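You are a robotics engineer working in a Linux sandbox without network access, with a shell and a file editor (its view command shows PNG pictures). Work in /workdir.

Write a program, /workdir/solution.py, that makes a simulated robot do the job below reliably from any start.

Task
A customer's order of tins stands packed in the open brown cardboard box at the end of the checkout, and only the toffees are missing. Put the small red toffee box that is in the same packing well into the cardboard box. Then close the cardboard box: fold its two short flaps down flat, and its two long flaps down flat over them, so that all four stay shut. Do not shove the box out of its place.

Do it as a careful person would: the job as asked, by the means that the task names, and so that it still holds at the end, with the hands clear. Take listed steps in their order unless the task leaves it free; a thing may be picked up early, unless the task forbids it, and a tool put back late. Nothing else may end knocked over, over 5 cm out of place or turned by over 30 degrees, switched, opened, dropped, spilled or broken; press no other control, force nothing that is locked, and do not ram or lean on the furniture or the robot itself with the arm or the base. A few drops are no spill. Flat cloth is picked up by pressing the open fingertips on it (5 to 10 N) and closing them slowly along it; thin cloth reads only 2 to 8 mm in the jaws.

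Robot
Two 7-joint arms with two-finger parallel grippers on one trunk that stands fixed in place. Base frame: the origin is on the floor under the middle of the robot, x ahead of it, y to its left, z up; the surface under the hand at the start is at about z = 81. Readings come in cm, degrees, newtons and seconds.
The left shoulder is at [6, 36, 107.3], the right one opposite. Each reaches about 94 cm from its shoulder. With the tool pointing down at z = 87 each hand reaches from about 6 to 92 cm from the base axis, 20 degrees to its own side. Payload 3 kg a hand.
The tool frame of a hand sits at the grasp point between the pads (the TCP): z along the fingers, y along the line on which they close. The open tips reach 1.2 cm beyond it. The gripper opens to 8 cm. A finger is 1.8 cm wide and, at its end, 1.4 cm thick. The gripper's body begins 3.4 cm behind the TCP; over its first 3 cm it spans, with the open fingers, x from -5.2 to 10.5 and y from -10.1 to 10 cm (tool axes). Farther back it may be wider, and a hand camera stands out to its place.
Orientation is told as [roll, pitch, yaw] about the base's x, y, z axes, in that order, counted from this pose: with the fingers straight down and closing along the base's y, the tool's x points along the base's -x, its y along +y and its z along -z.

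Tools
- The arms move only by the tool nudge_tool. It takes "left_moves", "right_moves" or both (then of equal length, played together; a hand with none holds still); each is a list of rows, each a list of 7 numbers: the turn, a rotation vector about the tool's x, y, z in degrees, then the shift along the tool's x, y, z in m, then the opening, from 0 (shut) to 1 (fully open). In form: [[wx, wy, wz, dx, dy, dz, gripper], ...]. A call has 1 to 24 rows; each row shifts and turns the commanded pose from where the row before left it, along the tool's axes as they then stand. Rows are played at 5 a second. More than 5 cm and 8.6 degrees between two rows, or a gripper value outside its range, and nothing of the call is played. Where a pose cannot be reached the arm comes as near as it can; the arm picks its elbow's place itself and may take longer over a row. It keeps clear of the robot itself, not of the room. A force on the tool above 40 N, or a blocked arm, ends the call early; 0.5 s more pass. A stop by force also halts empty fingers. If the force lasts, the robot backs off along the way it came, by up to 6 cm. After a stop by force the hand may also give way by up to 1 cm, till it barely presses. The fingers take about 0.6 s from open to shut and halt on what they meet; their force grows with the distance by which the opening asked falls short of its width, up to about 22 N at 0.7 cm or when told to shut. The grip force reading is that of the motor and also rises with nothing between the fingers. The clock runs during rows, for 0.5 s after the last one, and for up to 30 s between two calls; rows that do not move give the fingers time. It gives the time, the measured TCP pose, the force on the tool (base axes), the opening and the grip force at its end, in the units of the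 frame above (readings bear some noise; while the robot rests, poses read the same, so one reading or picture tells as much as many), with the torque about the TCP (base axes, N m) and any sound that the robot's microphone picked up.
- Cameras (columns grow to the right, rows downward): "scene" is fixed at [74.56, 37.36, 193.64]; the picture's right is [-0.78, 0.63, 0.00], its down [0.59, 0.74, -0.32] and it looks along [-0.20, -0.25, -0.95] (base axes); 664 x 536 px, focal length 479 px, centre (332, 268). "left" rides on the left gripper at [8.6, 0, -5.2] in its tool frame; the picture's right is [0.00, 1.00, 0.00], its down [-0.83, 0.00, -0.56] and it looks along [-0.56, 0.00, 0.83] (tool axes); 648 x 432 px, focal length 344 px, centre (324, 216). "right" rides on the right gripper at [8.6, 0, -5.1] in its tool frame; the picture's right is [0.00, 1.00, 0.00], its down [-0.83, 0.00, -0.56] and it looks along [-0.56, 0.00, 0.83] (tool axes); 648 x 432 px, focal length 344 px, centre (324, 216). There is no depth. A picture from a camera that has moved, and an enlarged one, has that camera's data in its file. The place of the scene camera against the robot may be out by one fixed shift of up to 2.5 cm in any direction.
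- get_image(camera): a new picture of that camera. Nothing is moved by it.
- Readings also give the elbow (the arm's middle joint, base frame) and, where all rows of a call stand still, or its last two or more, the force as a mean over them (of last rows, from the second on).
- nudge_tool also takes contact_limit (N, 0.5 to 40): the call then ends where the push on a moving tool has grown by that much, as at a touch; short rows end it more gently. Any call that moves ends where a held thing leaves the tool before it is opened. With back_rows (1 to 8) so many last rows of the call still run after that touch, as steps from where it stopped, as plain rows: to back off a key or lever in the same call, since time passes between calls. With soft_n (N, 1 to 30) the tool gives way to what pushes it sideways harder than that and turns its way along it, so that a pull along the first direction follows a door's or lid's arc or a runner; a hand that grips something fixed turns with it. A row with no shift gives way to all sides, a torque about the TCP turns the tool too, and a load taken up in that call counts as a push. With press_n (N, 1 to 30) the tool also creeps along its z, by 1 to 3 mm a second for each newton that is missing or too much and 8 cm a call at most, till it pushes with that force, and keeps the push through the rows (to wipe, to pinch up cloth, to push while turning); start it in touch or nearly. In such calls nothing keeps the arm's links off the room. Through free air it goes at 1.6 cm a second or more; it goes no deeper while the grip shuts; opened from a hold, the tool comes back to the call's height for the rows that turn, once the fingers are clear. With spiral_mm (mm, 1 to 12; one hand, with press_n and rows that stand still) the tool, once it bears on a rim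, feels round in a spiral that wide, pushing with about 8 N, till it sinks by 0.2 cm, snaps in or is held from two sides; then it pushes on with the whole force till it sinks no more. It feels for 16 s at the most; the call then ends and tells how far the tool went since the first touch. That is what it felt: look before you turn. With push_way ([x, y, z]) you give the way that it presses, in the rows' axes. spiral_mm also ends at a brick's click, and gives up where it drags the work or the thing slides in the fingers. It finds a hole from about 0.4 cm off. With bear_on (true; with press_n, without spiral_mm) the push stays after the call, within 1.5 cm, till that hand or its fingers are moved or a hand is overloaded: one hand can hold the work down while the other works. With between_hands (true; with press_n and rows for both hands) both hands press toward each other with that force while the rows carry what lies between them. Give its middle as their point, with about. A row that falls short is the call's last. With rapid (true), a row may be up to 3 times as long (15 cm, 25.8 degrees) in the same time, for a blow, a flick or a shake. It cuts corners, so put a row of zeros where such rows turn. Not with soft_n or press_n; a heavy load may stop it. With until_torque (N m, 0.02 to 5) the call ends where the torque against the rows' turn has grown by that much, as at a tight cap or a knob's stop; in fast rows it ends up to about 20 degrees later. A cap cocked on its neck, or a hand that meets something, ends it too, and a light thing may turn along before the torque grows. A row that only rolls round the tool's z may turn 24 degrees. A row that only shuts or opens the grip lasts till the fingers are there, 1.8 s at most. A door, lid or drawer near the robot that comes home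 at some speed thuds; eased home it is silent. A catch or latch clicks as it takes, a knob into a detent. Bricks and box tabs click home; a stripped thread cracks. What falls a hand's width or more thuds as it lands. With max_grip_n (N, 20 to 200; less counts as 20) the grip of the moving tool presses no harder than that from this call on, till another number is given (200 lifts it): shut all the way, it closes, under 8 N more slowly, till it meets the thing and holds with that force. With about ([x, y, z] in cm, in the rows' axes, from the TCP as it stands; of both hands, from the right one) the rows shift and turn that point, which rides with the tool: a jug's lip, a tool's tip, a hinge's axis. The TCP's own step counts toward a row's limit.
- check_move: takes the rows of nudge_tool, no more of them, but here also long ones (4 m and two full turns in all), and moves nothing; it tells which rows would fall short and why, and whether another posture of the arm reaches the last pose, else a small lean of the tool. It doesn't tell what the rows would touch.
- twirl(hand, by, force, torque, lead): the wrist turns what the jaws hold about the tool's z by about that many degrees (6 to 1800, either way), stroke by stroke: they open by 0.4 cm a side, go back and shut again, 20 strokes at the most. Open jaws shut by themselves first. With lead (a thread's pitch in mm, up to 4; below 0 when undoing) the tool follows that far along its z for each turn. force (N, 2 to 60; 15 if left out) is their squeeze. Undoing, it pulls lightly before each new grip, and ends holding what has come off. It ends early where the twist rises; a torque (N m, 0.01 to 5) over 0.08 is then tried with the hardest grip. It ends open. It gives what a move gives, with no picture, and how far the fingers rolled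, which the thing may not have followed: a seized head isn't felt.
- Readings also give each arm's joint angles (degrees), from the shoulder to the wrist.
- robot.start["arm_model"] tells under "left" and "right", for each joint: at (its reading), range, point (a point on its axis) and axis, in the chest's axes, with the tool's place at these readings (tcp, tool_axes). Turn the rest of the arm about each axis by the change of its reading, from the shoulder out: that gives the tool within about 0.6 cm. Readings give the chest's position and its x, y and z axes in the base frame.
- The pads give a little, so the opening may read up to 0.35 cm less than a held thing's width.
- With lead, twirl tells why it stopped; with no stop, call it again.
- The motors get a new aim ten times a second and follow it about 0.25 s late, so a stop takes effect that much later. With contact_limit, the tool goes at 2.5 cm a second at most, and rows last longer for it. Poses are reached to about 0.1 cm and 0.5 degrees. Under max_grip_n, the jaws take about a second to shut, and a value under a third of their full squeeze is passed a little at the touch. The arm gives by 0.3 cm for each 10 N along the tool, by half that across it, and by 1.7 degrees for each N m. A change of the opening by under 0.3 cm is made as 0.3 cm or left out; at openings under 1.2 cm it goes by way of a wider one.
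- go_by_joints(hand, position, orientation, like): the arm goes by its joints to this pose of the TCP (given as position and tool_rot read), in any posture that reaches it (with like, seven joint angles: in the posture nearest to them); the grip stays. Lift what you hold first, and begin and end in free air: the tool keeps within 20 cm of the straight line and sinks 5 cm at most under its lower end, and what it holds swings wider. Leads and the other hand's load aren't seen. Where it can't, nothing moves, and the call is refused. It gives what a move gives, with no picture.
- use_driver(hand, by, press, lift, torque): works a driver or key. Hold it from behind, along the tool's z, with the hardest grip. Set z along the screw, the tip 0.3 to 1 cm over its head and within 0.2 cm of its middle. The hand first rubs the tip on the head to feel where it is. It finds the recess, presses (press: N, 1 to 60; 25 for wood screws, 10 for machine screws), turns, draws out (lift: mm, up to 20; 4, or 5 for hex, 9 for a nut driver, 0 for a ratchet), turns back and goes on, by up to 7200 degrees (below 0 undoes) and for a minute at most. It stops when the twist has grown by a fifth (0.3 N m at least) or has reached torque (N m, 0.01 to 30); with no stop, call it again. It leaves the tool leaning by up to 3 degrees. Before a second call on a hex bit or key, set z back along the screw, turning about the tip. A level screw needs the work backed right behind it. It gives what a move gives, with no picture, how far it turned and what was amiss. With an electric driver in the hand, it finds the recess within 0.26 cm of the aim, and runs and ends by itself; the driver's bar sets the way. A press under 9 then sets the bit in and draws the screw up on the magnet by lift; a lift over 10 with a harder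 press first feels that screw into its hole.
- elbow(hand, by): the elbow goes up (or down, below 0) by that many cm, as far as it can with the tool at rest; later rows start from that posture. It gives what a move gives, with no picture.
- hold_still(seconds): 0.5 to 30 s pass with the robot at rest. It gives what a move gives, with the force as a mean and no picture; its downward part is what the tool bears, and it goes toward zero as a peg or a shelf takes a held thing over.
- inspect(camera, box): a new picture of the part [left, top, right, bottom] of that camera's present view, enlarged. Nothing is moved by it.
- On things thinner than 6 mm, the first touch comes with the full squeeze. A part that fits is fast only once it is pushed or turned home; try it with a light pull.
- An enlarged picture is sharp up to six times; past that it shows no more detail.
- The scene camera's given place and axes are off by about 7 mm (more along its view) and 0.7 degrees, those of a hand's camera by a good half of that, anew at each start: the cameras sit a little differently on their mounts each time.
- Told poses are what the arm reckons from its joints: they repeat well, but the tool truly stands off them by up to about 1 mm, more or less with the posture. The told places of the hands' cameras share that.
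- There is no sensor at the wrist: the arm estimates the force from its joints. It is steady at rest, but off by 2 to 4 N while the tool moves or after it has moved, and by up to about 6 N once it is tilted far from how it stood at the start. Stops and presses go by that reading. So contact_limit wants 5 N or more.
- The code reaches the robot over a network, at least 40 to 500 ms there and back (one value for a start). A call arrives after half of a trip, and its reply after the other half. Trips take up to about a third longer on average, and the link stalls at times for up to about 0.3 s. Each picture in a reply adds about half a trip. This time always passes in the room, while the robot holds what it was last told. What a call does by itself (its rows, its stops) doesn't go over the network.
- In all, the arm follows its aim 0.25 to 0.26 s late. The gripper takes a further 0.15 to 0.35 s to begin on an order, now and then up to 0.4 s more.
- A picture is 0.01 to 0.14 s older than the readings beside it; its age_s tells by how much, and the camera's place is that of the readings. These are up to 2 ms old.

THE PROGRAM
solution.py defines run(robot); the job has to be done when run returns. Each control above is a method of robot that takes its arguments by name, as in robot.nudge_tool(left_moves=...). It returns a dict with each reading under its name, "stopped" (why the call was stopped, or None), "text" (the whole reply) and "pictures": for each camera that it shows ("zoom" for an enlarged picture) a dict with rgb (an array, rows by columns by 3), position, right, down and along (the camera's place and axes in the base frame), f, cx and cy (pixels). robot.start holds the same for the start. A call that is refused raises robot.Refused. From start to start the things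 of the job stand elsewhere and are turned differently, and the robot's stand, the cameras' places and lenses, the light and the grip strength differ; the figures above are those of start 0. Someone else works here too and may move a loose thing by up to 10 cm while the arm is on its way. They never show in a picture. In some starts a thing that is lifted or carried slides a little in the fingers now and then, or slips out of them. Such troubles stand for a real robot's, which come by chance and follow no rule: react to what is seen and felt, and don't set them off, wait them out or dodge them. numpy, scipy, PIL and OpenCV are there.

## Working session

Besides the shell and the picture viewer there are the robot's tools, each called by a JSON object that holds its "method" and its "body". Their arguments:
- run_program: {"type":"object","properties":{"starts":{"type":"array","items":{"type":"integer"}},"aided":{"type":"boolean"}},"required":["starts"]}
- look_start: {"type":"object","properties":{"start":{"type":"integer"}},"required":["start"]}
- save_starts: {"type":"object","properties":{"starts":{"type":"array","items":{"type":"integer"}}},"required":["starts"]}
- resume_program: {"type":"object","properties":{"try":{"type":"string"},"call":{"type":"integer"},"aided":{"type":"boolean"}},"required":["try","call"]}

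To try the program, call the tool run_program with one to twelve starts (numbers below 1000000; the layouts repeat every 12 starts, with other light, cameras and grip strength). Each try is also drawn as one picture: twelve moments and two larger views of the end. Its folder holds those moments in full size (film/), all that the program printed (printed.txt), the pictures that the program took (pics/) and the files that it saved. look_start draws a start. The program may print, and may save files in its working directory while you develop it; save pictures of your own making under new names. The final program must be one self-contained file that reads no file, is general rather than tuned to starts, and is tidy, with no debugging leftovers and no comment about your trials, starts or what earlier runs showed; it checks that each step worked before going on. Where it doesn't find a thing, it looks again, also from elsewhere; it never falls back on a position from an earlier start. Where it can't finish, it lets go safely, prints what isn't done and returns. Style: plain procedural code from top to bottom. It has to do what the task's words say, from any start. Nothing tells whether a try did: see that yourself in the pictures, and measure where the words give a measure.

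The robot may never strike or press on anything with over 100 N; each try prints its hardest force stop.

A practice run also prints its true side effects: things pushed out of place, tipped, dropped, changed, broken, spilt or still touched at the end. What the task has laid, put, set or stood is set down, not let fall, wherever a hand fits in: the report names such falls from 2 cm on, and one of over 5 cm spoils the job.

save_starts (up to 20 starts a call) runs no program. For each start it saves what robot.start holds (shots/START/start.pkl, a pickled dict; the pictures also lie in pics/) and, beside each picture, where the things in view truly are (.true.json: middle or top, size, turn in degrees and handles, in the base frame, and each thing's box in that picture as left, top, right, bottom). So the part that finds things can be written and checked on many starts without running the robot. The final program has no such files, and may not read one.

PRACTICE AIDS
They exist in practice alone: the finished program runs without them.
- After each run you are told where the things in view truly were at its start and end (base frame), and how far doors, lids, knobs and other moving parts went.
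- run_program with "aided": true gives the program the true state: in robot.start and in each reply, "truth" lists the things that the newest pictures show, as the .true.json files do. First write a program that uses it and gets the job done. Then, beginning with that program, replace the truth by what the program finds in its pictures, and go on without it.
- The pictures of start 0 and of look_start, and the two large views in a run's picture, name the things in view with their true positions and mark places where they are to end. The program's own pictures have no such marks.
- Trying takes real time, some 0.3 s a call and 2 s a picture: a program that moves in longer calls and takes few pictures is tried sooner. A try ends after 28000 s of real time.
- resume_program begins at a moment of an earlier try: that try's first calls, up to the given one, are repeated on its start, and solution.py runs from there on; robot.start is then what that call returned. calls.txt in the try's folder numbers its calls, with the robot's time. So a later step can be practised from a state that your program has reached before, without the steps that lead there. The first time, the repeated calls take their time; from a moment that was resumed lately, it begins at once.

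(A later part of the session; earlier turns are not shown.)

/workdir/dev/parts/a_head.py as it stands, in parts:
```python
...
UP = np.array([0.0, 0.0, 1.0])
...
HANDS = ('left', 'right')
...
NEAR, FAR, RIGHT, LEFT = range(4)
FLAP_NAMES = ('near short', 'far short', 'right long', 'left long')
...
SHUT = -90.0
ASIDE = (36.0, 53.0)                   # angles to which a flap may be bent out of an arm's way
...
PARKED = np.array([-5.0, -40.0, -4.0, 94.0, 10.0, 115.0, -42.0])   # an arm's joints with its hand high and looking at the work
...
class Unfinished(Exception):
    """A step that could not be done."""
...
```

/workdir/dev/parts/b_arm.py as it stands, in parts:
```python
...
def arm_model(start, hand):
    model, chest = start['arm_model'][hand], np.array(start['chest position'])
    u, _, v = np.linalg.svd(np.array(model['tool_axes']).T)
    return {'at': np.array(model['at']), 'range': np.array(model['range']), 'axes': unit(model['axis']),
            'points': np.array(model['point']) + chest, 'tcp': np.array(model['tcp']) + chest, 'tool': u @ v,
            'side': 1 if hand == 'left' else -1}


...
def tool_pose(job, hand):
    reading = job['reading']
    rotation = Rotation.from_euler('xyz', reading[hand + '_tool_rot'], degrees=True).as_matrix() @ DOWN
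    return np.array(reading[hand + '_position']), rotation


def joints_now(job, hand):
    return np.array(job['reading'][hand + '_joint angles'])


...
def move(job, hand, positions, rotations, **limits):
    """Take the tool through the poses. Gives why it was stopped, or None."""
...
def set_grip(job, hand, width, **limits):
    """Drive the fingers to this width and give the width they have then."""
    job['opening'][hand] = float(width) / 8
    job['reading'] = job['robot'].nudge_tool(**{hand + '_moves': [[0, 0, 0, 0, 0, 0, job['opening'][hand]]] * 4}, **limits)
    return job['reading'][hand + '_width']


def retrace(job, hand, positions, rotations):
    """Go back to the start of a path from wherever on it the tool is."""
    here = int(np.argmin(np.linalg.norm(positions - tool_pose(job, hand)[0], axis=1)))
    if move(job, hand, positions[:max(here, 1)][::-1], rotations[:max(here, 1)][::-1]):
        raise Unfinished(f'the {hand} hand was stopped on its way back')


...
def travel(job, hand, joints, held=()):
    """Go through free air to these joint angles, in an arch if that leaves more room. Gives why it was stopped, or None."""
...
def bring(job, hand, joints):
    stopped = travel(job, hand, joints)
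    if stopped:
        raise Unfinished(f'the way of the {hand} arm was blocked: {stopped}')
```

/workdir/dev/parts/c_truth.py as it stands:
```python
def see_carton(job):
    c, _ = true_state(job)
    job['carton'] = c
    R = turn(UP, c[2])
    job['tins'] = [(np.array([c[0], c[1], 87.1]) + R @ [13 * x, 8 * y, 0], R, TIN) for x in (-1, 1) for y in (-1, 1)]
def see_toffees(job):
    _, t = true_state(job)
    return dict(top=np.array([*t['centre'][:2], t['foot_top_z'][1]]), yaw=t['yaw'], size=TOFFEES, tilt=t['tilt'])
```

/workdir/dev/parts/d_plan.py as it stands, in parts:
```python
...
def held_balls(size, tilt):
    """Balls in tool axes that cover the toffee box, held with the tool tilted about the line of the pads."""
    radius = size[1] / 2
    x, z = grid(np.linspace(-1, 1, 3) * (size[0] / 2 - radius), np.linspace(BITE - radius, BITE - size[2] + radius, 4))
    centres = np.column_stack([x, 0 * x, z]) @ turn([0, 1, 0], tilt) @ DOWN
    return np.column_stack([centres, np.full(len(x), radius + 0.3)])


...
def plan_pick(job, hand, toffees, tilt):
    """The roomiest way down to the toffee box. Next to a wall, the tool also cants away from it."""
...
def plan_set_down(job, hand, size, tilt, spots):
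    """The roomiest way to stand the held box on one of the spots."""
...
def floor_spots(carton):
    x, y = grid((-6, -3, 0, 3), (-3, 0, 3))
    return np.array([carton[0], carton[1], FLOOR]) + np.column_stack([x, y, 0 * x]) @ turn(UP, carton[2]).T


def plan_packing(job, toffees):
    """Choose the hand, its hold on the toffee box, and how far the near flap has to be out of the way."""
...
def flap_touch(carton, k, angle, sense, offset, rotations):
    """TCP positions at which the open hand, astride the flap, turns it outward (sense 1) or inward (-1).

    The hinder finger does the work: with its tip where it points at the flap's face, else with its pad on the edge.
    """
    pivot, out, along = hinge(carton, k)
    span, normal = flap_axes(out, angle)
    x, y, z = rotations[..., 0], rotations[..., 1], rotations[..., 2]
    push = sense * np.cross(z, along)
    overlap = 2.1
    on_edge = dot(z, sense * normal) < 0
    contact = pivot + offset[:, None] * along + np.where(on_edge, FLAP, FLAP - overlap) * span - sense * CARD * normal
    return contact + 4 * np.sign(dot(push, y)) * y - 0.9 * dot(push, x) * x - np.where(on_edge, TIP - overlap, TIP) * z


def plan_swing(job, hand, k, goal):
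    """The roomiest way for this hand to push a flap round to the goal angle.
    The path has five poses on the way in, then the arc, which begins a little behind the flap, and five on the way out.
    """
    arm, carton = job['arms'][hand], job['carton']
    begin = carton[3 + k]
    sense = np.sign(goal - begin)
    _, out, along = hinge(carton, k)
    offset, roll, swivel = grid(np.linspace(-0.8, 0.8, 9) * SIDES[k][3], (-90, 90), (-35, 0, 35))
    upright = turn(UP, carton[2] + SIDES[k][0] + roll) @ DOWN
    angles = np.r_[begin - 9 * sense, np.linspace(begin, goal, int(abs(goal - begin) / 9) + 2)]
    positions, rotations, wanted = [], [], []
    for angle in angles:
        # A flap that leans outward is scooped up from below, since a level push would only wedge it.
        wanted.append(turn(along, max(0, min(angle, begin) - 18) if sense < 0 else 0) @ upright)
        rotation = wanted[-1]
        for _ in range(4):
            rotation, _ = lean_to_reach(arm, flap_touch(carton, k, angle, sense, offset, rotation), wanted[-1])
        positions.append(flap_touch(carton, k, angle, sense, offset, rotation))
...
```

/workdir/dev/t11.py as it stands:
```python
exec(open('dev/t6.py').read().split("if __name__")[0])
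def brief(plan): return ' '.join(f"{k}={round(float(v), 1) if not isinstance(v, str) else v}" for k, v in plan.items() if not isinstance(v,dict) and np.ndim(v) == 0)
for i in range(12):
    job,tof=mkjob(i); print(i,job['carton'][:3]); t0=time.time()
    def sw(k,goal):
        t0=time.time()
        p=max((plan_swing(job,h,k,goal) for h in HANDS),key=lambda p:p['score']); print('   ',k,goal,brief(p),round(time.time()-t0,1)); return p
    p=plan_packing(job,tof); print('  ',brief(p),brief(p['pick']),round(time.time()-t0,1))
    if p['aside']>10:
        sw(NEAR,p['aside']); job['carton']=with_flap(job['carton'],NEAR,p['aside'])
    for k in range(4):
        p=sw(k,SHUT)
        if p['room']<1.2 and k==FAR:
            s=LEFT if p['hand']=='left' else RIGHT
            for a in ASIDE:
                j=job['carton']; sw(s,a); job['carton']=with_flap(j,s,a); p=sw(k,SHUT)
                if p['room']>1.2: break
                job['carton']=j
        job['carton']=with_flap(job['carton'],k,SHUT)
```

```bash
cd /workdir/dev/parts; sed -i 's/overlap = 2.1/overlap = 1.8/; s/begin - 9 \* sense/begin - 8 * sense/' d_plan.py
cat > e_job0.py <<'EOF'


# ---------------------------------------------------------------- the job

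def park(job):
    for hand in HANDS:
        bring(job, hand, PARKED)


def survey(job):
    """Park the arms and find the carton and its flaps anew."""
    park(job)
    job['pictures'] = {name: job['robot'].get_image(camera=name)['pictures'][name] for name in ('scene', *HANDS)}
    keep(job, 'survey', job['pictures'])  # DEV
    see_carton(job)
    note(job, 'survey')  # DEV


def best_swing(job, k, goal):
    return max((plan_swing(job, hand, k, goal) for hand in HANDS), key=lambda plan: plan['score'])


def swing(job, k, goal, plan):
    """Push a flap round. A flap that is being shut is pressed on its stop; gives whether that was felt."""
    hand, positions, rotations = plan['hand'], plan['positions'], plan['rotations']
    note(job, f'swing {k} {goal}', None, brief(plan))  # DEV
    if plan['room'] < 0:
        raise Unfinished(f'no arm has room to push the {FLAP_NAMES[k]} flap')
    bring(job, hand, plan['joints'])
    note(job, ' at', hand, np.abs(joints_now(job, hand) - plan['joints']).max())  # DEV
    arc = positions[5:-5].copy()
    if goal == SHUT:
        arc[-1] -= 1.0 * UP
    stopped = move(job, hand, positions[:5], rotations[:5])
    note(job, ' in', hand)  # DEV
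    stopped = stopped or move(job, hand, arc, rotations[5:-5], contact_limit=8)
    short = tool_pose(job, hand)[0] - positions[-6]
    note(job, ' arc', hand, short)  # DEV
    if np.linalg.norm(short) < 1.5:
        if move(job, hand, positions[-5:], rotations[-5:]):
            raise Unfinished(f'the {hand} hand was stopped on its way up')
    else:
        retrace(job, hand, positions[:-5], rotations[:-5])
    note(job, ' out', hand)  # DEV
    return bool(stopped) and np.linalg.norm(short) < 0.8


def bend_aside(job, k, angle):
    for _ in range(3):
        swing(job, k, angle, best_swing(job, k, angle))
        survey(job)
        if job['carton'][3 + k] > angle - 8:
            return
    raise Unfinished(f'the {FLAP_NAMES[k]} flap does not bend out of the way')


def fold(job, k):
    for _ in range(3):
        plan = best_swing(job, k, SHUT)
        side = LEFT if plan['hand'] == 'left' else RIGHT
        if plan['room'] < 0.8 and k == FAR and job['carton'][3 + side] < ASIDE[0] - 8:
            bend_aside(job, side, ASIDE[0])
            plan = best_swing(job, k, SHUT)
        felt = swing(job, k, SHUT, plan)
        survey(job)
        if job['carton'][3 + k] < -80:
            return
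    raise Unfinished(f'the {FLAP_NAMES[k]} flap does not stay shut')


def look(job, hand, tag):
    keep(job, tag, {hand: job['robot'].get_image(camera=hand)['pictures'][hand]})


def pack(job):
    toffees = see_toffees(job)
    plan = plan_packing(job, toffees)
    note(job, 'pack', None, brief(plan), brief(plan['pick']))  # DEV
    if plan['aside'] > job['carton'][3 + NEAR]:
        bend_aside(job, NEAR, plan['aside'])
    hand, tilt = plan['hand'], plan['tilt']
    toffees = see_toffees(job)
    pick = plan_pick(job, hand, toffees, tilt)
    down = plan_set_down(job, hand, toffees['size'], tilt, floor_spots(job['carton']))
    note(job, ' plans', None, brief(pick), brief(down))  # DEV
    bring(job, hand, pick['joints'])
    note(job, ' over', hand)  # DEV
    P, R = pick['positions'], pick['rotations']
    move(job, hand, P[:-4], R[:-4])
    look(job, hand, 'near')
    note(job, ' near', hand)  # DEV
    move(job, hand, P[-4:-1], R[-4:-1])
    look(job, hand, 'close')
    note(job, ' close', hand)  # DEV
    if np.linalg.norm(see_toffees(job)['top'] - toffees['top']) > 0.7:
        retrace(job, hand, P, R)
        return False
    move(job, hand, P[-1:], R[-1:], contact_limit=7)
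    note(job, ' down', hand)  # DEV
    set_grip(job, hand, 0, max_grip_n=20)
    note(job, ' grip', hand)  # DEV
    if move(job, hand, P[::-1], R[::-1]) or job['reading'][hand + '_width'] < 2:
        note(job, ' LOST', hand, job['reading']['text'][-300:])  # DEV
        job['reading'] = job['robot'].hold_still(seconds=2)
        note(job, ' LOST', hand)  # DEV
        raise Unfinished('lost')
    note(job, ' lifted', hand)  # DEV
    look(job, hand, 'held')
    travel(job, hand, down['joints'], [held_balls(toffees['size'], tilt)])
    note(job, ' carried', hand, np.abs(joints_now(job, hand) - down['joints']).max())  # DEV
    P, R = down['positions'], down['rotations']
    move(job, hand, P[:-1], R[:-1])
    note(job, ' in', hand)  # DEV
    move(job, hand, [P[-1], P[-1] - 1.5 * UP], [R[-1]] * 2, contact_limit=6)
    note(job, ' set', hand, tool_pose(job, hand)[0] - P[-1])  # DEV
    set_grip(job, hand, 5.5)
    move(job, hand, P[-4:-1][::-1], R[-4:-1][::-1])
    look(job, hand, 'placed')
    job['opening'][hand] = 1.0
    move(job, hand, P[:-4][::-1], R[:-4][::-1])
    note(job, ' out', hand)  # DEV
    return True


def run(robot):
    job = {'robot': robot, 'reading': robot.start, 'arms': {hand: arm_model(robot.start, hand) for hand in HANDS},
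           'opening': {hand: 1.0 for hand in HANDS}, 'tins': [], 'bags': []}
    try:
        see_carton(job)
        survey(job)
        for _ in range(3):
            done = pack(job)
            survey(job)
            if done:
                break
        for k in (NEAR, FAR, RIGHT, LEFT):
            fold(job, k)
        job['reading'] = robot.hold_still(seconds=2)
        note(job, 'end')  # DEV
    except Unfinished as why:
        print('Not done:', why)
EOF
cat > z_dev.py <<'EOF'


# ---------------------------------------------------------------- DEV
import pickle
np.set_printoptions(precision=1, suppress=True, linewidth=200)
TRUTH = {}
def true_state(job):
    TRUTH.update({t['name']: t for t in job['reading'].get('truth', [])})
    T = TRUTH
    if 'cardboard box' not in T: return None, None
    b = T['cardboard box']; n = 'sixth cardboard box %s flap'
    try:
        d = np.array(T[n % 'right']['pivot']) - T[n % 'left']['pivot']
        c = np.array([*b['centre'][:2], np.degrees(np.arctan2(d[1], d[0]))] + [T[n % k]['now'] for k in ('left', 'right', 'front', 'back')])
    except KeyError:
        c = None
    return c, T.get('toffee box')
def note(job, tag, hand=None, *more):
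    r = job['reading']; c, t = true_state(job)
    s = f"[{r['t']:.0f}] {tag}"
    if hand: s += f" {hand[0]} {np.array(r[hand + '_position'])} F{np.array(r[hand + '_wrist_force'])} w{r[hand + '_width']}"
    if c is not None and (c.round(0) != job.get('_c', 0)).any(): s += f" | C{c}"; job['_c'] = c.round(0)
    if t and (np.round(t['centre']) != job.get('_t', 0)).any(): s += f" T{t['centre']} y{t['yaw']} t{t['tilt']}"; job['_t'] = np.round(t['centre'])
    if r['stopped']: s += ' STOP:' + r['stopped'][:60]
    for k in r:
        if 'sound' in k or 'heard' in k or 'short' in k: s += f' {k}={r[k]}'
    print(s, *more)
def brief(plan): return ' '.join(f"{k}={round(float(v), 1) if not isinstance(v, str) else v}" for k, v in plan.items() if not isinstance(v, dict) and np.ndim(v) == 0)
def keep(job, tag, pictures):
    job['_n'] = job.get('_n', 0) + 1
    c, t = true_state(job)
    pickle.dump({'tag': tag, 'pictures': pictures, 'carton': c, 'toffee': t, 'truth': dict(TRUTH), 'reading': {k: v for k, v in job['reading'].items() if k not in ('pictures', 'truth')},
                 'arm_model': job['robot'].start.get('arm_model')}, open(f"keep_{job['_n']:02d}_{tag}.pkl", 'wb'))
EOF
cat a_head.py b_arm.py c_truth.py d_plan.py e_job0.py z_dev.py > ../../solution.py; cd /workdir; python -c "import solution"; python dev/t11.py | grep -E '^[0-9]|^ +1 '
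```

```text
0 [66.1 27.3  2.1]
    1 -90.0 hand=left score=1.6 room=2.2 lean=14.5 offset=-5.4 roll=-90.0 swivel=0.0 0.2
1 [67.4  9.1 -5.1]
    1 -90.0 hand=left score=1.0 room=1.6 lean=27.5 offset=0.0 roll=-90.0 swivel=0.0 0.2
2 [65.7 14.3 -5.2]
    1 -90.0 hand=left score=1.5 room=2.0 lean=18.5 offset=0.0 roll=-90.0 swivel=0.0 0.3
3 [67.6 16.7  4.9]
    1 -90.0 hand=left score=1.4 room=2.1 lean=17.5 offset=2.7 roll=90.0 swivel=0.0 0.2
4 [70.9 18.1 -4.1]
    1 -90.0 hand=left score=0.9 room=1.6 lean=30.0 offset=0.0 roll=-90.0 swivel=0.0 0.2
5 [70.4  6.6 -6.7]
    1 -90.0 hand=left score=0.3 room=1.2 lean=41.5 offset=0.0 roll=-90.0 swivel=0.0 0.2
6 [64.   1.6 -1.4]
    1 -90.0 hand=left score=1.1 room=2.0 lean=20.0 offset=5.4 roll=90.0 swivel=0.0 0.3
7 [64.3 -4.4 -4. ]
    1 -90.0 hand=right score=1.3 room=2.1 lean=15.5 offset=-5.4 roll=-90.0 swivel=-35.0 0.2
8 [ 63.7 -10.2  -6.7]
    1 -90.0 hand=right score=1.6 room=2.2 lean=14.0 offset=0.0 roll=-90.0 swivel=-35.0 0.2
9 [72.7  1.  -4. ]
    1 -90.0 hand=right score=-1.7 room=-0.2 lean=44.0 offset=-8.0 roll=-90.0 swivel=-35.0 0.3
    1 -90.0 hand=right score=-0.4 room=1.1 lean=39.5 offset=-10.7 roll=-90.0 swivel=0.0 0.3
    1 -90.0 hand=right score=-0.2 room=1.3 lean=39.5 offset=-10.7 roll=-90.0 swivel=0.0 0.3
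10 [68.6 16.6 -2.8]
    1 -90.0 hand=left score=1.2 room=1.8 lean=24.0 offset=0.0 roll=-90.0 swivel=0.0 0.2
11 [67.5 23.   3.8]
    1 -90.0 hand=left score=1.7 room=2.1 lean=16.5 offset=0.0 roll=-90.0 swivel=0.0 0.1
```

{"method": "run_program", "body": {"starts": [1,5,8,9], "aided": true}}

```text
start 1: the program ran to its end; ended at 177 s after 69 calls; force stops 0; side effects: none; picture: runs/008_start1/film.png
truly, at the start (base frame, cm): toffee box middle [59.4, -15.5, 87.0], turned 165.0 degrees; cardboard box middle [67.4, 9.1, 92.3], turned -5.0 degrees; sixth cardboard box right flap middle [86.6, 7.4, 110.6], turned to 5.0 degrees (shut -90.0, open 60.0); sixth cardboard box left flap middle [47.9, 10.9, 110.5], turned to 7.0 degrees (shut -90.0, open 60.0); sixth cardboard box front flap middle [66.1, -5.2, 111.0], turned to 6.0 degrees (shut -90.0, open 60.0); sixth cardboard box back flap middle [68.7, 23.2, 111.0], turned to 4.0 degrees (shut -90.0, open 60.0)
truly, at the end (base frame, cm): cardboard box middle [67.4, 9.1, 92.3], turned -5.0 degrees; sixth cardboard box right flap middle [79.2, 8.1, 103.7], turned to -90.0 degrees (shut -90.0, open 60.0); sixth cardboard box left flap middle [55.6, 10.2, 103.7], turned to -90.0 degrees (shut -90.0, open 60.0); sixth cardboard box front flap middle [66.8, 2.2, 104.2], turned to -90.0 degrees (shut -90.0, open 60.0); sixth cardboard box back flap middle [68.0, 16.0, 104.2], turned to -90.0 degrees (shut -90.0, open 60.0)
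truly, parts that move: sixth cardboard box right flap turns from -90 (shut) to 60 (open) degrees: 5 at the start, -90 to 5 on the way, -90 at the end; sixth cardboard box left flap turns from -90 (shut) to 60 (open) degrees: 7 at the start, -90 to 35.2 on the way, -90 at the end; sixth cardboard box front flap turns from -90 (shut) to 60 (open) degrees: 6 at the start, -90 to 6.1 on the way, -90 at the end; sixth cardboard box back flap turns from -90 (shut) to 60 (open) degrees: 4 at the start, -90 to 4.1 on the way, -90 at the end
[ 1.2 -0.6 -3.5] w3.13 T[61.1, -20.0, 129.5] y171.0 t31
[49]  travel l [ 59.2 -19.2 132.9] F[ 1.2 -0.6 -3.5] w3.13 2 4.0
[53]  carried l [ 70.4   8.7 133. ] F[ 1.2 -1.  -2.1] w3.13 T[71.3, 8.4, 129.2] y145.0 t14 0.6202425935289497
[61]  in l [70.3  8.9 94.6] F[ 0.7 -1.4 -1. ] w3.13 T[70.2, 8.9, 90.6] y145.0 t1
[63]  set l [70.4  8.8 91.6] F[ 0.9 -0.3 -0.3] w3.13 T[70.3, 8.9, 87.6] y145.0 t1 STOP:stopped in row 3 (left hand): the force on the tool changed  [-0. -0. -0.]
[72]  out l [ 70.4   8.8 133.1] F[ 1.  -2.1 -0.9] w7.99
[75] survey
[75] swing 0 -90.0 hand=right score=1.9 room=2.2 lean=17.2 offset=0.0 roll=-90.0 swivel=0.0
[79]  at r [ 41.8  11.4 130. ] F[-0.6 -1.5  0.7] w7.99 9.219366555539066
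[82]  in r [ 41.9  11.3 118.7] F[-1.9 -1.1  0.3] w7.99
[96]  arc r [ 64.7   9.2 105.1] F[-0.9 -2.2  1.7] w7.99 | C[ 67.4   9.1  -5.1 -90.    5.    6.    4. ] STOP:stopped in row 20 (right hand): the force on the tool change heard=thud [-0.  -0.1 -0.1]
[99]  out r [ 64.7   9.4 129.9] F[-2.7  0.1 -0.5] w7.99
[102] survey
[102] swing 1 -90.0 hand=left score=1.0 room=1.6 lean=27.5 offset=0.0 roll=-90.0 swivel=0.0
[106]  at l [ 84.    7.9 130. ] F[ 0.3  0.1 -1.3] w7.99 2.636704122124954
[109]  in l [ 84.    8.  118.8] F[ 1.7 -1.  -0.8] w7.99
[121]  arc l [ 70.2   8.9 105.1] F[ 1.2 -0.6  0.6] w7.99 | C[ 67.4   9.1  -5.1 -90.  -90.    6.1   4. ] STOP:stopped in row 18 (left hand): the force on the tool changed heard=thud [ 0.1  0.  -0.1]
[124]  out l [ 70.2   8.8 129.9] F[-0.3 -0.8 -1.7] w7.99
[127] survey
[127] swing 2 -90.0 hand=right score=1.9 room=2.2 lean=0.0 offset=3.7 roll=90.0 swivel=0.0
[131]  at r [ 69.9  -4.4 130. ] F[-0.3 -1.8 -1.1] w7.99 4.599551111586242
[133]  in r [ 70.1  -4.4 121.6] F[ 1.1  0.2 -0.2] w7.99
[145]  arc r [ 71.   10.8 106.1] F[0.7 1.2 1.3] w7.99 | C[ 67.4   9.1  -5.1 -90.  -90.  -90.    4.1] STOP:stopped in row 15 (right hand): the force on the tool change heard=thud [-0.2 -0.1  0.1]
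[148]  out r [ 71.2  10.9 130. ] F[-0.1 -0.5 -1.3] w7.99
[151] survey
[151] swing 3 -90.0 hand=left score=2.4 room=2.8 lean=0.0 offset=0.0 roll=-90.0 swivel=0.0
[154]  at l [ 68.5  21.8 130. ] F[ 1.4 -1.   0.2] w7.99 2.303920498508523
[156]  in l [ 68.5  21.8 121.6] F[ 1.5 -1.2  0.4] w7.99
[168]  arc l [ 67.2   7.  105.6] F[1.8 0.4 1.1] w7.99 | C[ 67.4   9.1  -5.1 -90.  -90.  -90.  -90. ] STOP:stopped in row 15 (left hand): the force on the tool changed heard=thud [-0.   0.2 -0.1]
[171]  out l [ 67.2   6.8 130. ] F[ 1.1 -0.6 -2.6] w7.99
[173] survey
[177] end

start 5: the program ran to its end; ended at 187 s after 75 calls; force stops 0; side effects: none; picture: runs/008_start5/film.png
truly, at the start (base frame, cm): toffee box middle [48.0, -13.0, 87.0], turned -112.0 degrees; cardboard box middle [70.4, 6.6, 92.3], turned -7.0 degrees; sixth cardboard box right flap middle [89.5, 4.3, 110.6], turned to 5.0 degrees (shut -90.0, open 60.0); sixth cardboard box left flap middle [51.0, 8.9, 110.5], turned to 7.0 degrees (shut -90.0, open 60.0); sixth cardboard box front flap middle [68.7, -7.7, 111.0], turned to 6.0 degrees (shut -90.0, open 60.0); sixth cardboard box back flap middle [72.0, 20.7, 111.0], turned to 4.0 degrees (shut -90.0, open 60.0)
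truly, at the end (base frame, cm): toffee box middle [73.4, 6.3, 87.6], turned 143.0 degrees; cardboard box middle [70.4, 6.6, 92.3], turned -7.0 degrees; sixth cardboard box right flap middle [82.2, 5.2, 103.7], turned to -90.0 degrees (shut -90.0, open 60.0); sixth cardboard box left flap middle [58.6, 8.0, 103.7], turned to -90.0 degrees (shut -90.0, open 60.0); sixth cardboard box front flap middle [69.6, -0.3, 104.2], turned to -90.0 degrees (shut -90.0, open 60.0); sixth cardboard box back flap middle [71.2, 13.4, 104.2], turned to -90.0 degrees (shut -90.0, open 60.0)
truly, parts that move: sixth cardboard box right flap turns from -90 (shut) to 60 (open) degrees: 5 at the start, -90 to 5 on the way, -90 at the end; sixth cardboard box left flap turns from -90 (shut) to 60 (open) degrees: 7 at the start, -90 to 35.6 on the way, -90 at the end; sixth cardboard box front flap turns from -90 (shut) to 60 (open) degrees: 6 at the start, -90 to 6.1 on the way, -90 at the end; sixth cardboard box back flap turns from -90 (shut) to 60 (open) degrees: 4 at the start, -90 to 4.1 on the way, -90 at the end
   -2.3 143.3] F[-2.5  0.4  0.8] w3.15 T[60.1, -3.6, 139.5] y-161.0 t24
[58]  carried l [ 73.4   6.2 132.9] F[-1.4 -1.8  0.4] w3.15 T[74.8, 5.7, 129.1] y142.0 t22 0.29860513356313534
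[64]  in l [73.3  6.3 94.6] F[-1.9  0.3  1. ] w3.15 T[73.3, 6.3, 90.5] y143.0 t0
[67]  set l [73.4  6.2 91.7] F[-1.2 -0.7  0.3] w3.15 T[73.4, 6.3, 87.6] y143.0 t0 STOP:stopped in row 3 (left hand): the force on the tool changed  [ 0.  -0.   0.1]
[76]  out l [ 73.6   6.4 133. ] F[-2.6  1.   0.1] w8.0
[79] survey
[79] swing 0 -90.0 hand=right score=1.9 room=2.2 lean=17.6 offset=0.0 roll=-90.0 swivel=0.0
[83]  at r [ 44.9   9.5 130.1] F[ 0.6 -0.4 -3. ] w8.0 7.025673724404761
[87]  in r [ 44.8   9.6 118.5] F[ 1.9 -0.5 -0.8] w8.0
[101]  arc r [ 67.6   6.9 105.1] F[1.5 1.5 0.4] w8.0 | C[ 70.4   6.6  -6.7 -90.    5.    6.    4. ] STOP:stopped in row 20 (right hand): the force on the tool change heard=thud [-0.1  0.  -0. ]
[104]  out r [ 67.7   7.  130. ] F[ 0.  -0.1 -1.4] w8.0
[107] survey
[107] swing 1 -90.0 hand=left score=0.3 room=1.2 lean=41.5 offset=0.0 roll=-90.0 swivel=0.0
[107]  refused l [ 30.7  37.4 147.8] F[-2.7 -1.2  3. ] w8.0
[114]  at l [ 85.4   5.6 130.1] F[-1.9  0.1  5.5] w8.0 1.6073829590528912
[117]  in l [ 86.7   4.9 117.5] F[-1.2  1.2  2.7] w8.0
[129]  arc l [ 73.3   6.3 105.1] F[-1.4  1.1  2.3] w8.0 | C[ 70.4   6.6  -6.7 -90.  -90.    6.1   4. ] STOP:stopped in row 19 (left hand): the force on the tool changed heard=thud [ 0.2 -0.  -0.1]
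[132]  out l [ 73.3   6.3 129.9] F[-1.3 -1.9  2.3] w8.0
[135] survey
[135] swing 2 -90.0 hand=right score=1.6 room=1.8 lean=0.0 offset=0.0 roll=90.0 swivel=0.0
[140]  at r [ 68.8  -6.5 130. ] F[ 1.   0.1 -2.2] w8.0 5.0896800968024785
[141]  in r [ 68.8  -6.6 121.5] F[ 1.1  1.8 -2.2] w8.0
[153]  arc r [ 70.5   8.8 105.8] F[0.8 2.3 1.8] w8.0 | C[ 70.4   6.6  -6.7 -90.  -90.  -90.    4.1] STOP:stopped in row 15 (right hand): the force on the tool change heard=thud [-0.1  0.   0. ]
[156]  out r [ 70.7   8.7 130. ] F[-0.4 -0.7 -4.2] w8.0
[159] survey
[159] swing 3 -90.0 hand=left score=2.4 room=2.8 lean=0.0 offset=0.0 roll=-90.0 swivel=0.0
[164]  at l [ 71.9  19.4 130. ] F[0.6 0.3 1.9] w8.0 2.8991591334819886
[166]  in l [ 71.9  19.2 121.7] F[-0.6  0.3  2. ] w8.0
[178]  arc l [ 70.1   4.4 105.6] F[-0.7 -1.8  2.9] w8.0 | C[ 70.4   6.6  -6.7 -90.  -90.  -90.  -90. ] STOP:stopped in row 15 (left hand): the force on the tool changed heard=thud [-0.   0.1 -0.1]
[181]  out l [ 70.2   4.3 129.8] F[-1.3 -1.2  1.8] w8.0
[184] survey
[187] end

start 8: the program ran to its end; ended at 148 s after 60 calls; force stops 0; side effects: none; picture: runs/008_start8/film.png
truly, at the start (base frame, cm): toffee box middle [42.5, -30.1, 87.0], turned 41.0 degrees; cardboard box middle [63.7, -10.2, 92.3], turned -7.0 degrees; sixth cardboard box right flap middle [82.8, -12.5, 110.6], turned to 5.0 degrees (shut -90.0, open 60.0); sixth cardboard box left flap middle [44.3, -7.9, 110.5], turned to 7.0 degrees (shut -90.0, open 60.0); sixth cardboard box front flap middle [62.0, -24.5, 111.0], turned to 6.0 degrees (shut -90.0, open 60.0); sixth cardboard box back flap middle [65.4, 3.9, 111.0], turned to 4.0 degrees (shut -90.0, open 60.0)
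truly, at the end (base frame, cm): toffee box middle [63.7, -10.1, 87.6], turned 173.0 degrees; cardboard box middle [63.7, -10.2, 92.3], turned -7.0 degrees; sixth cardboard box right flap middle [75.5, -11.6, 103.7], turned to -90.0 degrees (shut -90.0, open 60.0); sixth cardboard box left flap middle [51.9, -8.8, 103.7], turned to -90.0 degrees (shut -90.0, open 60.0); sixth cardboard box front flap middle [62.9, -17.0, 104.2], turned to -90.0 degrees (shut -90.0, open 60.0); sixth cardboard box back flap middle [64.5, -3.3, 104.2], turned to -90.0 degrees (shut -90.0, open 60.0)
truly, parts that move: sixth cardboard box right flap turns from -90 (shut) to 60 (open) degrees: 5 at the start, -90 to 5 on the way, -90 at the end; sixth cardboard box left flap turns from -90 (shut) to 60 (open) degrees: 7 at the start, -90 to 7 on the way, -90 at the end; sixth cardboard box front flap turns from -90 (shut) to 60 (open) degrees: 6 at the start, -90 to 6 on the way, -90 at the end; sixth cardboard box back flap turns from -90 (shut) to 60 (open) degrees: 4 at the start, -90 to 4 on the way, -90 at the end
-30.1  91. ] F[ 0.3 -0.7 -1.1] w3.15
[28]  lifted r [ 42.1 -33.7 132.9] F[ 0.9 -1.1 -3.7] w3.15 T[42.1, -33.7, 128.9] y41.0 t0
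[31]  carried r [ 63.7 -10.2 133. ] F[ 1.5 -1.4 -1.7] w3.15 T[64.7, -9.7, 129.2] y172.0 t16 5.937300816493293
[38]  in r [ 63.8 -10.2  94.5] F[ 0.8 -0.8 -2.5] w3.15 T[63.8, -10.2, 90.5] y173.0 t0
[40]  set r [ 63.7 -10.2  91.6] F[-0.7 -0.6  0.3] w3.15 T[63.7, -10.1, 87.6] y173.0 t0 STOP:stopped in row 3 (right hand): the force on the tool changed [-0.  0.  0.]
[49]  out r [ 63.6 -10.1 133. ] F[ 1.  -1.2 -1.4] w8.0
[52] survey
[52] swing 0 -90.0 hand=right score=2.4 room=2.7 lean=0.0 offset=0.0 roll=-90.0 swivel=0.0
[55]  at r [ 45.3  -8.1 130.1] F[ 0.4 -0.9 -0.9] w8.0 1.3703480101025889
[58]  in r [ 45.4  -7.9 120.9] F[ 0.7 -1.4 -0.1] w8.0
[70]  arc r [ 60.9  -9.8 105.1] F[-0.3  1.   0.3] w8.0 | C[ 63.7 -10.2  -6.7 -90.    5.    6.    4. ] STOP:stopped in row 15 (right hand): the force on the tool change heard=thud [-0.2  0.  -0. ]
[72]  out r [ 61.   -9.9 129.9] F[ 0.2 -1.  -1.1] w8.0
[75] survey
[75] swing 1 -90.0 hand=right score=1.6 room=2.2 lean=14.0 offset=0.0 roll=-90.0 swivel=-35.0
[80]  at r [ 80.8 -12.6 130. ] F[ 1.2 -0.6 -0.3] w8.0 6.179836353462665
[81]  in r [ 80.6 -12.5 120.2] F[-0.5 -0.5  0. ] w8.0
[93]  arc r [ 66.6 -10.7 105.1] F[ 0.1 -0.2  0.8] w8.0 | C[ 63.7 -10.2  -6.7 -90.  -90.    6.    4. ] STOP:stopped in row 15 (right hand): the force on the tool change heard=thud [ 0.2 -0.1 -0. ]
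[96]  out r [ 66.3 -10.5 129.9] F[ 1.  -0.9 -1.3] w8.0
[100] survey
[100] swing 2 -90.0 hand=right score=1.4 room=1.4 lean=0.0 offset=0.0 roll=90.0 swivel=0.0
[104]  at r [ 62.1 -23.4 130. ] F[-0.1 -1.  -1.3] w8.0 2.406189979813348
[106]  in r [ 62.2 -23.2 121.5] F[-0.9 -0.2 -2.4] w8.0
[118]  arc r [ 64.   -8.  105.6] F[ 0.4 -0.4  1.7] w8.0 | C[ 63.7 -10.2  -6.7 -90.  -90.  -90.    4. ] STOP:stopped in row 15 (right hand): the force on the tool change heard=thud [ 0.  -0.1 -0.1]
[120]  out r [ 64.   -7.9 130. ] F[ 0.8 -0.5 -1.3] w8.0
[123] survey
[123] swing 3 -90.0 hand=left score=2.4 room=2.8 lean=0.0 offset=0.0 roll=-90.0 swivel=0.0
[126]  at l [ 65.2   2.4 130. ] F[0.2 1.  0.9] w8.0 1.3963821294480794
[128]  in l [ 65.2   2.5 121.7] F[-0.6 -0.8  0.9] w8.0
[140]  arc l [ 63.5 -12.4 105.5] F[ 0.1 -1.5  1.3] w8.0 | C[ 63.7 -10.2  -6.7 -90.  -90.  -90.  -90. ] STOP:stopped in row 15 (left hand): the force on the tool changed heard=thud [ 0.1  0.  -0.2]
[142]  out l [ 63.5 -12.5 129.8] F[ 0.7 -1.3 -1. ] w8.0
[145] survey
[148] end

start 9: the program ran to its end; ended at 214 s after 79 calls; force stops 0; side effects: none; picture: runs/008_start9/film.png
truly, at the start (base frame, cm): toffee box middle [65.7, -21.2, 87.0], turned 109.0 degrees; cardboard box middle [72.7, 1.0, 92.3], turned -4.0 degrees; sixth cardboard box right flap middle [92.0, -0.3, 110.6], turned to 5.0 degrees (shut -90.0, open 60.0); sixth cardboard box left flap middle [53.2, 2.3, 110.5], turned to 7.0 degrees (shut -90.0, open 60.0); sixth cardboard box front flap middle [71.7, -13.4, 111.0], turned to 6.0 degrees (shut -90.0, open 60.0); sixth cardboard box back flap middle [73.7, 15.1, 111.0], turned to 4.0 degrees (shut -90.0, open 60.0); folded carrier middle [51.6, -56.1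, 108.9], turned -4.0 degrees; folded carrier middle [51.5, -58.0, 108.9], turned -4.0 degrees
truly, at the end (base frame, cm): toffee box middle [69.8, 1.2, 87.6], turned -4.0 degrees; cardboard box middle [72.7, 1.0, 92.3], turned -4.0 degrees; sixth cardboard box right flap middle [84.5, 0.2, 103.7], turned to -90.0 degrees (shut -90.0, open 60.0); sixth cardboard box left flap middle [60.9, 1.8, 103.7], turned to -90.0 degrees (shut -90.0, open 60.0); sixth cardboard box front flap middle [72.3, -5.9, 104.2], turned to -90.0 degrees (shut -90.0, open 60.0); sixth cardboard box back flap middle [73.2, 7.9, 104.2], turned to -90.0 degrees (shut -90.0, open 60.0)
truly, parts that move: sixth cardboard box right flap turns from -90 (shut) to 60 (open) degrees: 5 at the start, -90 to 5 on the way, -90 at the end; sixth cardboard box left flap turns from -90 (shut) to 60 (open) degrees: 7 at the start, -90 to 52.8 on the way, -90 at the end; sixth cardboard box front flap turns from -90 (shut) to 60 (open) degrees: 6 at the start, -90 to 35.9 on the way, -90 at the end; sixth cardboard box back flap turns from -90 (shut) to 60 (open) degrees: 4 at the start, -90 to 4.1 on the way, -90 at the end; lane eight printer lid turns from 0 (shut) to 105 (open) degrees: -0 at the start, -0 to -0 on the way, -0 at the end
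l changed [0.1 0.  0.1]
[76]  out r [ 69.8   1.2 133. ] F[ 2.  -1.6 -0.4] w8.01
[80] survey
[80] swing 0 -90.0 hand=right score=1.5 room=2.2 lean=34.8 offset=0.0 roll=-90.0 swivel=0.0
[84]  at r [ 42.9   3.  130.1] F[ 2.7 -1.3  0.3] w8.01 1.2728127204654882
[87]  in r [ 43.    3.1 115.7] F[ 2.8 -0.9  0.7] w8.01
[103]  arc r [ 69.8   1.3 105.1] F[ 1.  -0.2  1.5] w8.01 | C[ 72.7   1.   -4.  -90.    5.    6.    4. ] STOP:stopped in row 24 (right hand): the force on the tool change heard=thud [-0.2  0.2 -0. ]
[106]  out r [ 69.9   1.2 129.9] F[2.  0.7 0.3] w8.01
[109] survey
[109] swing 2 36.0 hand=right score=2.4 room=3.1 lean=0.0 offset=0.0 roll=90.0 swivel=0.0
[115]  at r [ 71.4 -16.  130. ] F[1.8 0.8 0.8] w8.01 3.4011106658396697
[117]  in r [ 71.6 -16.  121.9] F[0.7 0.7 1.4] w8.01
[123]  arc r [ 71.  -23.5 115.3] F[0.2 1.  0.9] w8.01 | C[ 72.7   1.   -4.  -90.    5.   35.8   4. ] [ 0.  0. -0.]
[126]  out r [ 71.1 -23.6 130. ] F[ 1.4 -0.2  1.3] w8.01
[129] survey
[129] swing 1 -90.0 hand=right score=-0.4 room=0.9 lean=50.0 offset=-5.4 roll=90.0 swivel=0.0
[129]  refused r [ 30.7 -37.4 147.8] F[0.5 0.4 0.4] w8.01
[135]  at r [ 86.4  -6.9 130.1] F[ 2.3 -2.4  0.1] w8.01 54.62797930316139
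[138]  in r [ 88.7  -6.  116.8] F[ 2.8 -1.   1.4] w8.01
[150]  arc r [ 75.1  -4.6 105.1] F[1.9 0.6 2.1] w8.01 | C[ 72.7   1.   -4.  -90.  -90.   35.9   4.1] STOP:stopped in row 19 (right hand): the force on the tool change heard=thud [ 0. -0. -0.]
[153]  out r [ 75.2  -4.5 130. ] F[ 2.3 -1.6 -0.7] w8.01
[156] survey
[156] swing 2 -90.0 hand=right score=1.5 room=2.1 lean=17.9 offset=3.7 roll=90.0 swivel=0.0
[162]  at r [ 75.  -20.1 130. ] F[ 1.  -0.3  0.9] w8.01 0.501095814658179
[164]  in r [ 74.9 -20.1 119.1] F[ 0.1 -0.2  1.2] w8.01
[179]  arc r [ 76.4   2.8 106.1] F[ 2.5 -0.5  2.5] w7.99 | C[ 72.7   1.   -4.  -90.  -90.  -90.    4.1] STOP:stopped in row 20 (right hand): the force on the tool change [-0.  -0.2  0.1]
[182]  out r [ 76.5   2.9 129.9] F[-0.1  0.   0.8] w8.01
[186] survey
[186] swing 3 -90.0 hand=left score=2.4 room=2.8 lean=0.0 offset=0.0 roll=-90.0 swivel=0.0
[190]  at l [ 73.6  13.8 130. ] F[-1.   0.5 -1.4] w8.01 2.202397972097012
[192]  in l [ 73.6  13.7 121.7] F[-1.   0.2 -0.5] w8.01
[204]  arc l [ 72.5  -1.2 105.7] F[-0.2  0.5  1.4] w8.01 | C[ 72.7   1.   -4.  -90.  -90.  -90.  -90. ] STOP:stopped in row 15 (left hand): the force on the tool changed heard=thud [-0.   0.1  0. ]
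[207]  out l [ 72.7  -1.3 130. ] F[ 0.2 -0.1 -1.5] w8.01
[210] survey
[214] end
```

```bash
cd /workdir; for i in 1 5 8 9; do echo == $i; head -24 runs/008_start$i/printed.txt | cut -c1-220; done; ls runs/008_start1 runs/008_start1/pics
```

```text
== 1
[5] survey | C[67.4  9.1 -5.1  7.   5.   6.   4. ] T[59.4, -15.5, 87.0] y165.0 t0
[5] pack hand=left tilt=0.0 aside=36.0 room=2.8 score=2.0 room=2.8 cant=15.0 swivel=-60.0
[5] swing 0 36.0 hand=right score=2.5 room=3.1 lean=0.0 offset=0.0 roll=-90.0 swivel=0.0
[12]  at r [ 45.2  11.1 130. ] F[-0.2  1.1  1.2] w7.99 2.087631382186486
[14]  in r [ 45.2  11.  121.5] F[-0.2  0.6 -0.6] w7.99
[20]  arc r [ 38.   11.8 114.8] F[ 0.5 -0.8  1.4] w7.99 | C[67.4  9.1 -5.1 35.2  5.   6.   4. ] [ 0.1  0.1 -0. ]
[22]  out r [ 37.9  11.8 130. ] F[ 0.5 -0.7  0. ] w7.99
[25] survey
[25]  plans score=1.3 room=2.1 cant=15.0 swivel=-60.0 score=3.3 room=3.0
[29]  over l [ 59.1 -19.2 133. ] F[ 1.7 -0.7 -0.5] w7.99
[34]  near l [ 59.2 -17.2 103. ] F[ 0.7 -0.7  0.1] w7.99
[37]  close l [ 59.3 -15.9  94.1] F[ 1.4 -0.9  0.4] w7.99
[39]  down l [ 59.4 -15.4  90.9] F[ 1.6 -1.8  1.5] w7.99
[42]  grip l [ 59.4 -15.4  91. ] F[ 0.4 -2.   3. ] w3.16 T[59.6, -14.5, 87.2] y165.0 t13
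[49]  lifted l [ 59.2 -19.2 132.9] F[ 1.2 -0.6 -3.5] w3.13 T[61.1, -20.0, 129.5] y171.0 t31
[49]  travel l [ 59.2 -19.2 132.9] F[ 1.2 -0.6 -3.5] w3.13 2 4.0
[53]  carried l [ 70.4   8.7 133. ] F[ 1.2 -1.  -2.1] w3.13 T[71.3, 8.4, 129.2] y145.0 t14 0.6202425935289497
[61]  in l [70.3  8.9 94.6] F[ 0.7 -1.4 -1. ] w3.13 T[70.2, 8.9, 90.6] y145.0 t1
[63]  set l [70.4  8.8 91.6] F[ 0.9 -0.3 -0.3] w3.13 T[70.3, 8.9, 87.6] y145.0 t1 STOP:stopped in row 3 (left hand): the force on the tool changed  [-0. -0. -0.]
[72]  out l [ 70.4   8.8 133.1] F[ 1.  -2.1 -0.9] w7.99
[75] survey
[75] swing 0 -90.0 hand=right score=1.9 room=2.2 lean=17.2 offset=0.0 roll=-90.0 swivel=0.0
[79]  at r [ 41.8  11.4 130. ] F[-0.6 -1.5  0.7] w7.99 9.219366555539066
[82]  in r [ 41.9  11.3 118.7] F[-1.9 -1.1  0.3] w7.99
== 5
[5] survey | C[70.4  6.6 -6.7  7.   5.   6.   4. ] T[48.0, -13.0, 87.0] y-112.0 t0
[5] pack hand=left tilt=0.0 aside=36.0 room=2.4 score=2.1 room=2.4 cant=0.0 swivel=-30.0
[5] swing 0 36.0 hand=right score=2.5 room=3.1 lean=0.0 offset=0.0 roll=-90.0 swivel=0.0
[11]  at r [ 48.3   9.3 129.9] F[ 2.   1.1 -1. ] w8.0 1.3829958181660476
[13]  in r [ 48.3   9.1 121.6] F[ 0.  -0.4 -0.6] w8.0
[19]  arc r [ 41.1  10.1 114.8] F[ 3.   0.7 -1.8] w8.0 | C[70.4  6.6 -6.7 35.6  5.   6.   4. ] [0.1 0.  0. ]
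[22]  out r [ 41.   10.  129.9] F[ 0.1  0.9 -2.2] w8.0
[24] survey
[24]  plans score=0.1 room=1.2 cant=15.0 swivel=-60.0 score=3.3 room=3.0
[30]  over l [ 47.  -16.5 133.1] F[-0.9  0.4  2.9] w8.0
[35]  near l [ 47.5 -14.7 102.9] F[ 0.6 -0.6  1.7] w8.0
[37]  close l [ 47.9 -13.4  94. ] F[-0.6 -0.4  1.8] w8.0
[39]  down l [ 48.  -12.9  91. ] F[-2.  -0.2  1.3] w8.0
[43]  grip l [ 48.  -13.   91.1] F[0.  0.  1.2] w3.22 T[47.3, -12.7, 87.2] y-112.0 t11
[50]  lifted l [ 47.4 -16.6 133. ] F[ 0.5 -2.8 -0.1] w3.15 T[47.4, -17.4, 128.9] y-113.0 t11
[50]  travel l [ 47.4 -16.6 133. ] F[ 0.5 -2.8 -0.1] w3.15 2 4.0
[50]  refused l [ 47.4 -16.6 133. ] F[ 0.5 -2.8 -0.1] w3.15
[54]  refused l [ 59.   -2.3 143.3] F[-2.5  0.4  0.8] w3.15 T[60.1, -3.6, 139.5] y-161.0 t24
[58]  carried l [ 73.4   6.2 132.9] F[-1.4 -1.8  0.4] w3.15 T[74.8, 5.7, 129.1] y142.0 t22 0.29860513356313534
[64]  in l [73.3  6.3 94.6] F[-1.9  0.3  1. ] w3.15 T[73.3, 6.3, 90.5] y143.0 t0
[67]  set l [73.4  6.2 91.7] F[-1.2 -0.7  0.3] w3.15 T[73.4, 6.3, 87.6] y143.0 t0 STOP:stopped in row 3 (left hand): the force on the tool changed  [ 0.  -0.   0.1]
[76]  out l [ 73.6   6.4 133. ] F[-2.6  1.   0.1] w8.0
[79] survey
[79] swing 0 -90.0 hand=right score=1.9 room=2.2 lean=17.6 offset=0.0 roll=-90.0 swivel=0.0
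== 8
[4] survey | C[ 63.7 -10.2  -6.7   7.    5.    6.    4. ] T[42.5, -30.1, 87.0] y41.0 t0
[4] pack hand=right tilt=-18.0 aside=7.0 room=2.5 score=3.2 room=4.7 cant=0.0 swivel=0.0
[4]  plans score=3.2 room=4.7 cant=0.0 swivel=0.0 score=2.6 room=2.5
[9]  over r [ 42.  -33.7 133. ] F[ 0.3 -0.4 -0.5] w8.0
[14]  near r [ 42.5 -31.8 103. ] F[ 2.5  0.1 -0.3] w8.0
[16]  close r [ 42.4 -30.6  94. ] F[ 0.8 -2.3 -0.3] w8.0
[18]  down r [ 42.5 -30.1  91. ] F[-0.5 -0.4 -1.5] w8.0
[21]  grip r [ 42.5 -30.1  91. ] F[ 0.3 -0.7 -1.1] w3.15
[28]  lifted r [ 42.1 -33.7 132.9] F[ 0.9 -1.1 -3.7] w3.15 T[42.1, -33.7, 128.9] y41.0 t0
[31]  carried r [ 63.7 -10.2 133. ] F[ 1.5 -1.4 -1.7] w3.15 T[64.7, -9.7, 129.2] y172.0 t16 5.937300816493293
[38]  in r [ 63.8 -10.2  94.5] F[ 0.8 -0.8 -2.5] w3.15 T[63.8, -10.2, 90.5] y173.0 t0
[40]  set r [ 63.7 -10.2  91.6] F[-0.7 -0.6  0.3] w3.15 T[63.7, -10.1, 87.6] y173.0 t0 STOP:stopped in row 3 (right hand): the force on the tool changed [-0.  0.  0.]
[49]  out r [ 63.6 -10.1 133. ] F[ 1.  -1.2 -1.4] w8.0
[52] survey
[52] swing 0 -90.0 hand=right score=2.4 room=2.7 lean=0.0 offset=0.0 roll=-90.0 swivel=0.0
[55]  at r [ 45.3  -8.1 130.1] F[ 0.4 -0.9 -0.9] w8.0 1.3703480101025889
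[58]  in r [ 45.4  -7.9 120.9] F[ 0.7 -1.4 -0.1] w8.0
[70]  arc r [ 60.9  -9.8 105.1] F[-0.3  1.   0.3] w8.0 | C[ 63.7 -10.2  -6.7 -90.    5.    6.    4. ] STOP:stopped in row 15 (right hand): the force on the tool change heard=thud [-0.2  0.  -0. ]
[72]  out r [ 61.   -9.9 129.9] F[ 0.2 -1.  -1.1] w8.0
[75] survey
[75] swing 1 -90.0 hand=right score=1.6 room=2.2 lean=14.0 offset=0.0 roll=-90.0 swivel=-35.0
[80]  at r [ 80.8 -12.6 130. ] F[ 1.2 -0.6 -0.3] w8.0 6.179836353462665
[81]  in r [ 80.6 -12.5 120.2] F[-0.5 -0.5  0. ] w8.0
[93]  arc r [ 66.6 -10.7 105.1] F[ 0.1 -0.2  0.8] w8.0 | C[ 63.7 -10.2  -6.7 -90.  -90.    6.    4. ] STOP:stopped in row 15 (right hand): the force on the tool change heard=thud [ 0.2 -0.1 -0. ]
== 9
[5] survey | C[72.7  1.  -4.   7.   5.   6.   4. ] T[65.7, -21.2, 87.0] y109.0 t0
[5] pack hand=right tilt=0.0 aside=53.0 room=3.2 score=2.2 room=3.5 cant=-15.0 swivel=60.0
[5] swing 0 53.0 hand=right score=2.4 room=3.1 lean=0.0 offset=0.0 roll=-90.0 swivel=0.0
[12]  at r [ 50.5   2.6 130. ] F[ 1.  -0.4  0. ] w8.01 7.180354927777362
[14]  in r [ 50.5   2.5 121.4] F[0.2 0.1 1.6] w8.01
[21]  arc r [ 40.6   3.2 112.4] F[ 1.5 -1.6  0. ] w8.01 | C[72.7  1.  -4.  52.8  5.   6.   4. ] [ 0.  -0.   0.1]
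[24]  out r [ 40.5   3.2 130. ] F[ 2.5 -0.2  0.4] w8.01
[27] survey
[27]  plans score=2.2 room=3.5 cant=-15.0 swivel=60.0 score=3.2 room=3.2
[32]  over r [ 65.5 -24.8 133. ] F[0.9 0.9 0.9] w8.01
[37]  near r [ 65.6 -22.8 103. ] F[1.3 0.7 0.8] w8.01
[40]  close r [ 65.7 -21.6  94. ] F[ 1.1 -0.3  1.4] w8.01
[42]  down r [ 65.7 -21.3  91. ] F[1.7 1.  1.1] w8.01
[44]  grip r [ 65.7 -21.3  91.1] F[0.8 0.6 4.2] w3.23
[52]  lifted r [ 65.4 -25.  132.9] F[ 1.5  0.1 -1.2] w3.15 T[66.4, -24.5, 129.0] y109.0 t15
[52]  travel r [ 65.4 -25.  132.9] F[ 1.5  0.1 -1.2] w3.15 2 4.0
[58]  carried r [ 69.8   1.1 133.1] F[ 1.2 -0.4 -0.9] w3.15 T[71.2, 1.9, 129.3] y-6.0 t23 1.5513236097122274
[65]  in r [69.6  1.2 94.5] F[ 1.3 -0.5 -0.3] w3.15 T[69.7, 1.2, 90.4] y-4.0 t0
[67]  set r [69.8  1.2 91.7] F[ 2.1 -1.2  0.5] w3.15 T[69.8, 1.2, 87.6] y-4.0 t0 STOP:stopped in row 3 (right hand): the force on the tool changed [0.1 0.  0.1]
[76]  out r [ 69.8   1.2 133. ] F[ 2.  -1.6 -0.4] w8.01
[80] survey
[80] swing 0 -90.0 hand=right score=1.5 room=2.2 lean=34.8 offset=0.0 roll=-90.0 swivel=0.0
[84]  at r [ 42.9   3.  130.1] F[ 2.7 -1.3  0.3] w8.01 1.2728127204654882
[87]  in r [ 43.    3.1 115.7] F[ 2.8 -0.9  0.7] w8.01
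runs/008_start1:
calls.txt
film
film.png
keep_01_survey.pkl
keep_02_survey.pkl
keep_03_near.pkl
keep_04_close.pkl
keep_05_held.pkl
keep_06_placed.pkl
keep_07_survey.pkl
keep_08_survey.pkl
keep_09_survey.pkl
keep_10_survey.pkl
keep_11_survey.pkl
pics
printed.txt
solution.py

runs/008_start1/pics:
000_left.json
000_left.png
000_right.json
000_right.png
000_scene.json
000_scene.png
003_scene.json
003_scene.png
004_left.json
004_left.png
005_right.json
005_right.png
014_scene.json
014_scene.png
015_left.json
015_left.png
016_right.json
016_right.png
020_left.json
020_left.png
022_left.json
022_left.png
029_left.json
029_left.png
040_left.json
040_left.png
044_scene.json
044_scene.png
045_left.json
045_left.png
046_right.json
046_right.png
055_scene.json
055_scene.png
056_left.json
056_left.png
057_right.json
057_right.png
065_scene.json
065_scene.png
066_left.json
066_left.png
067_right.json
067_right.png
074_scene.json
074_scene.png
075_left.json
075_left.png
076_right.json
076_right.png
083_scene.json
083_scene.png
084_left.json
084_left.png
085_right.json
085_right.png
```

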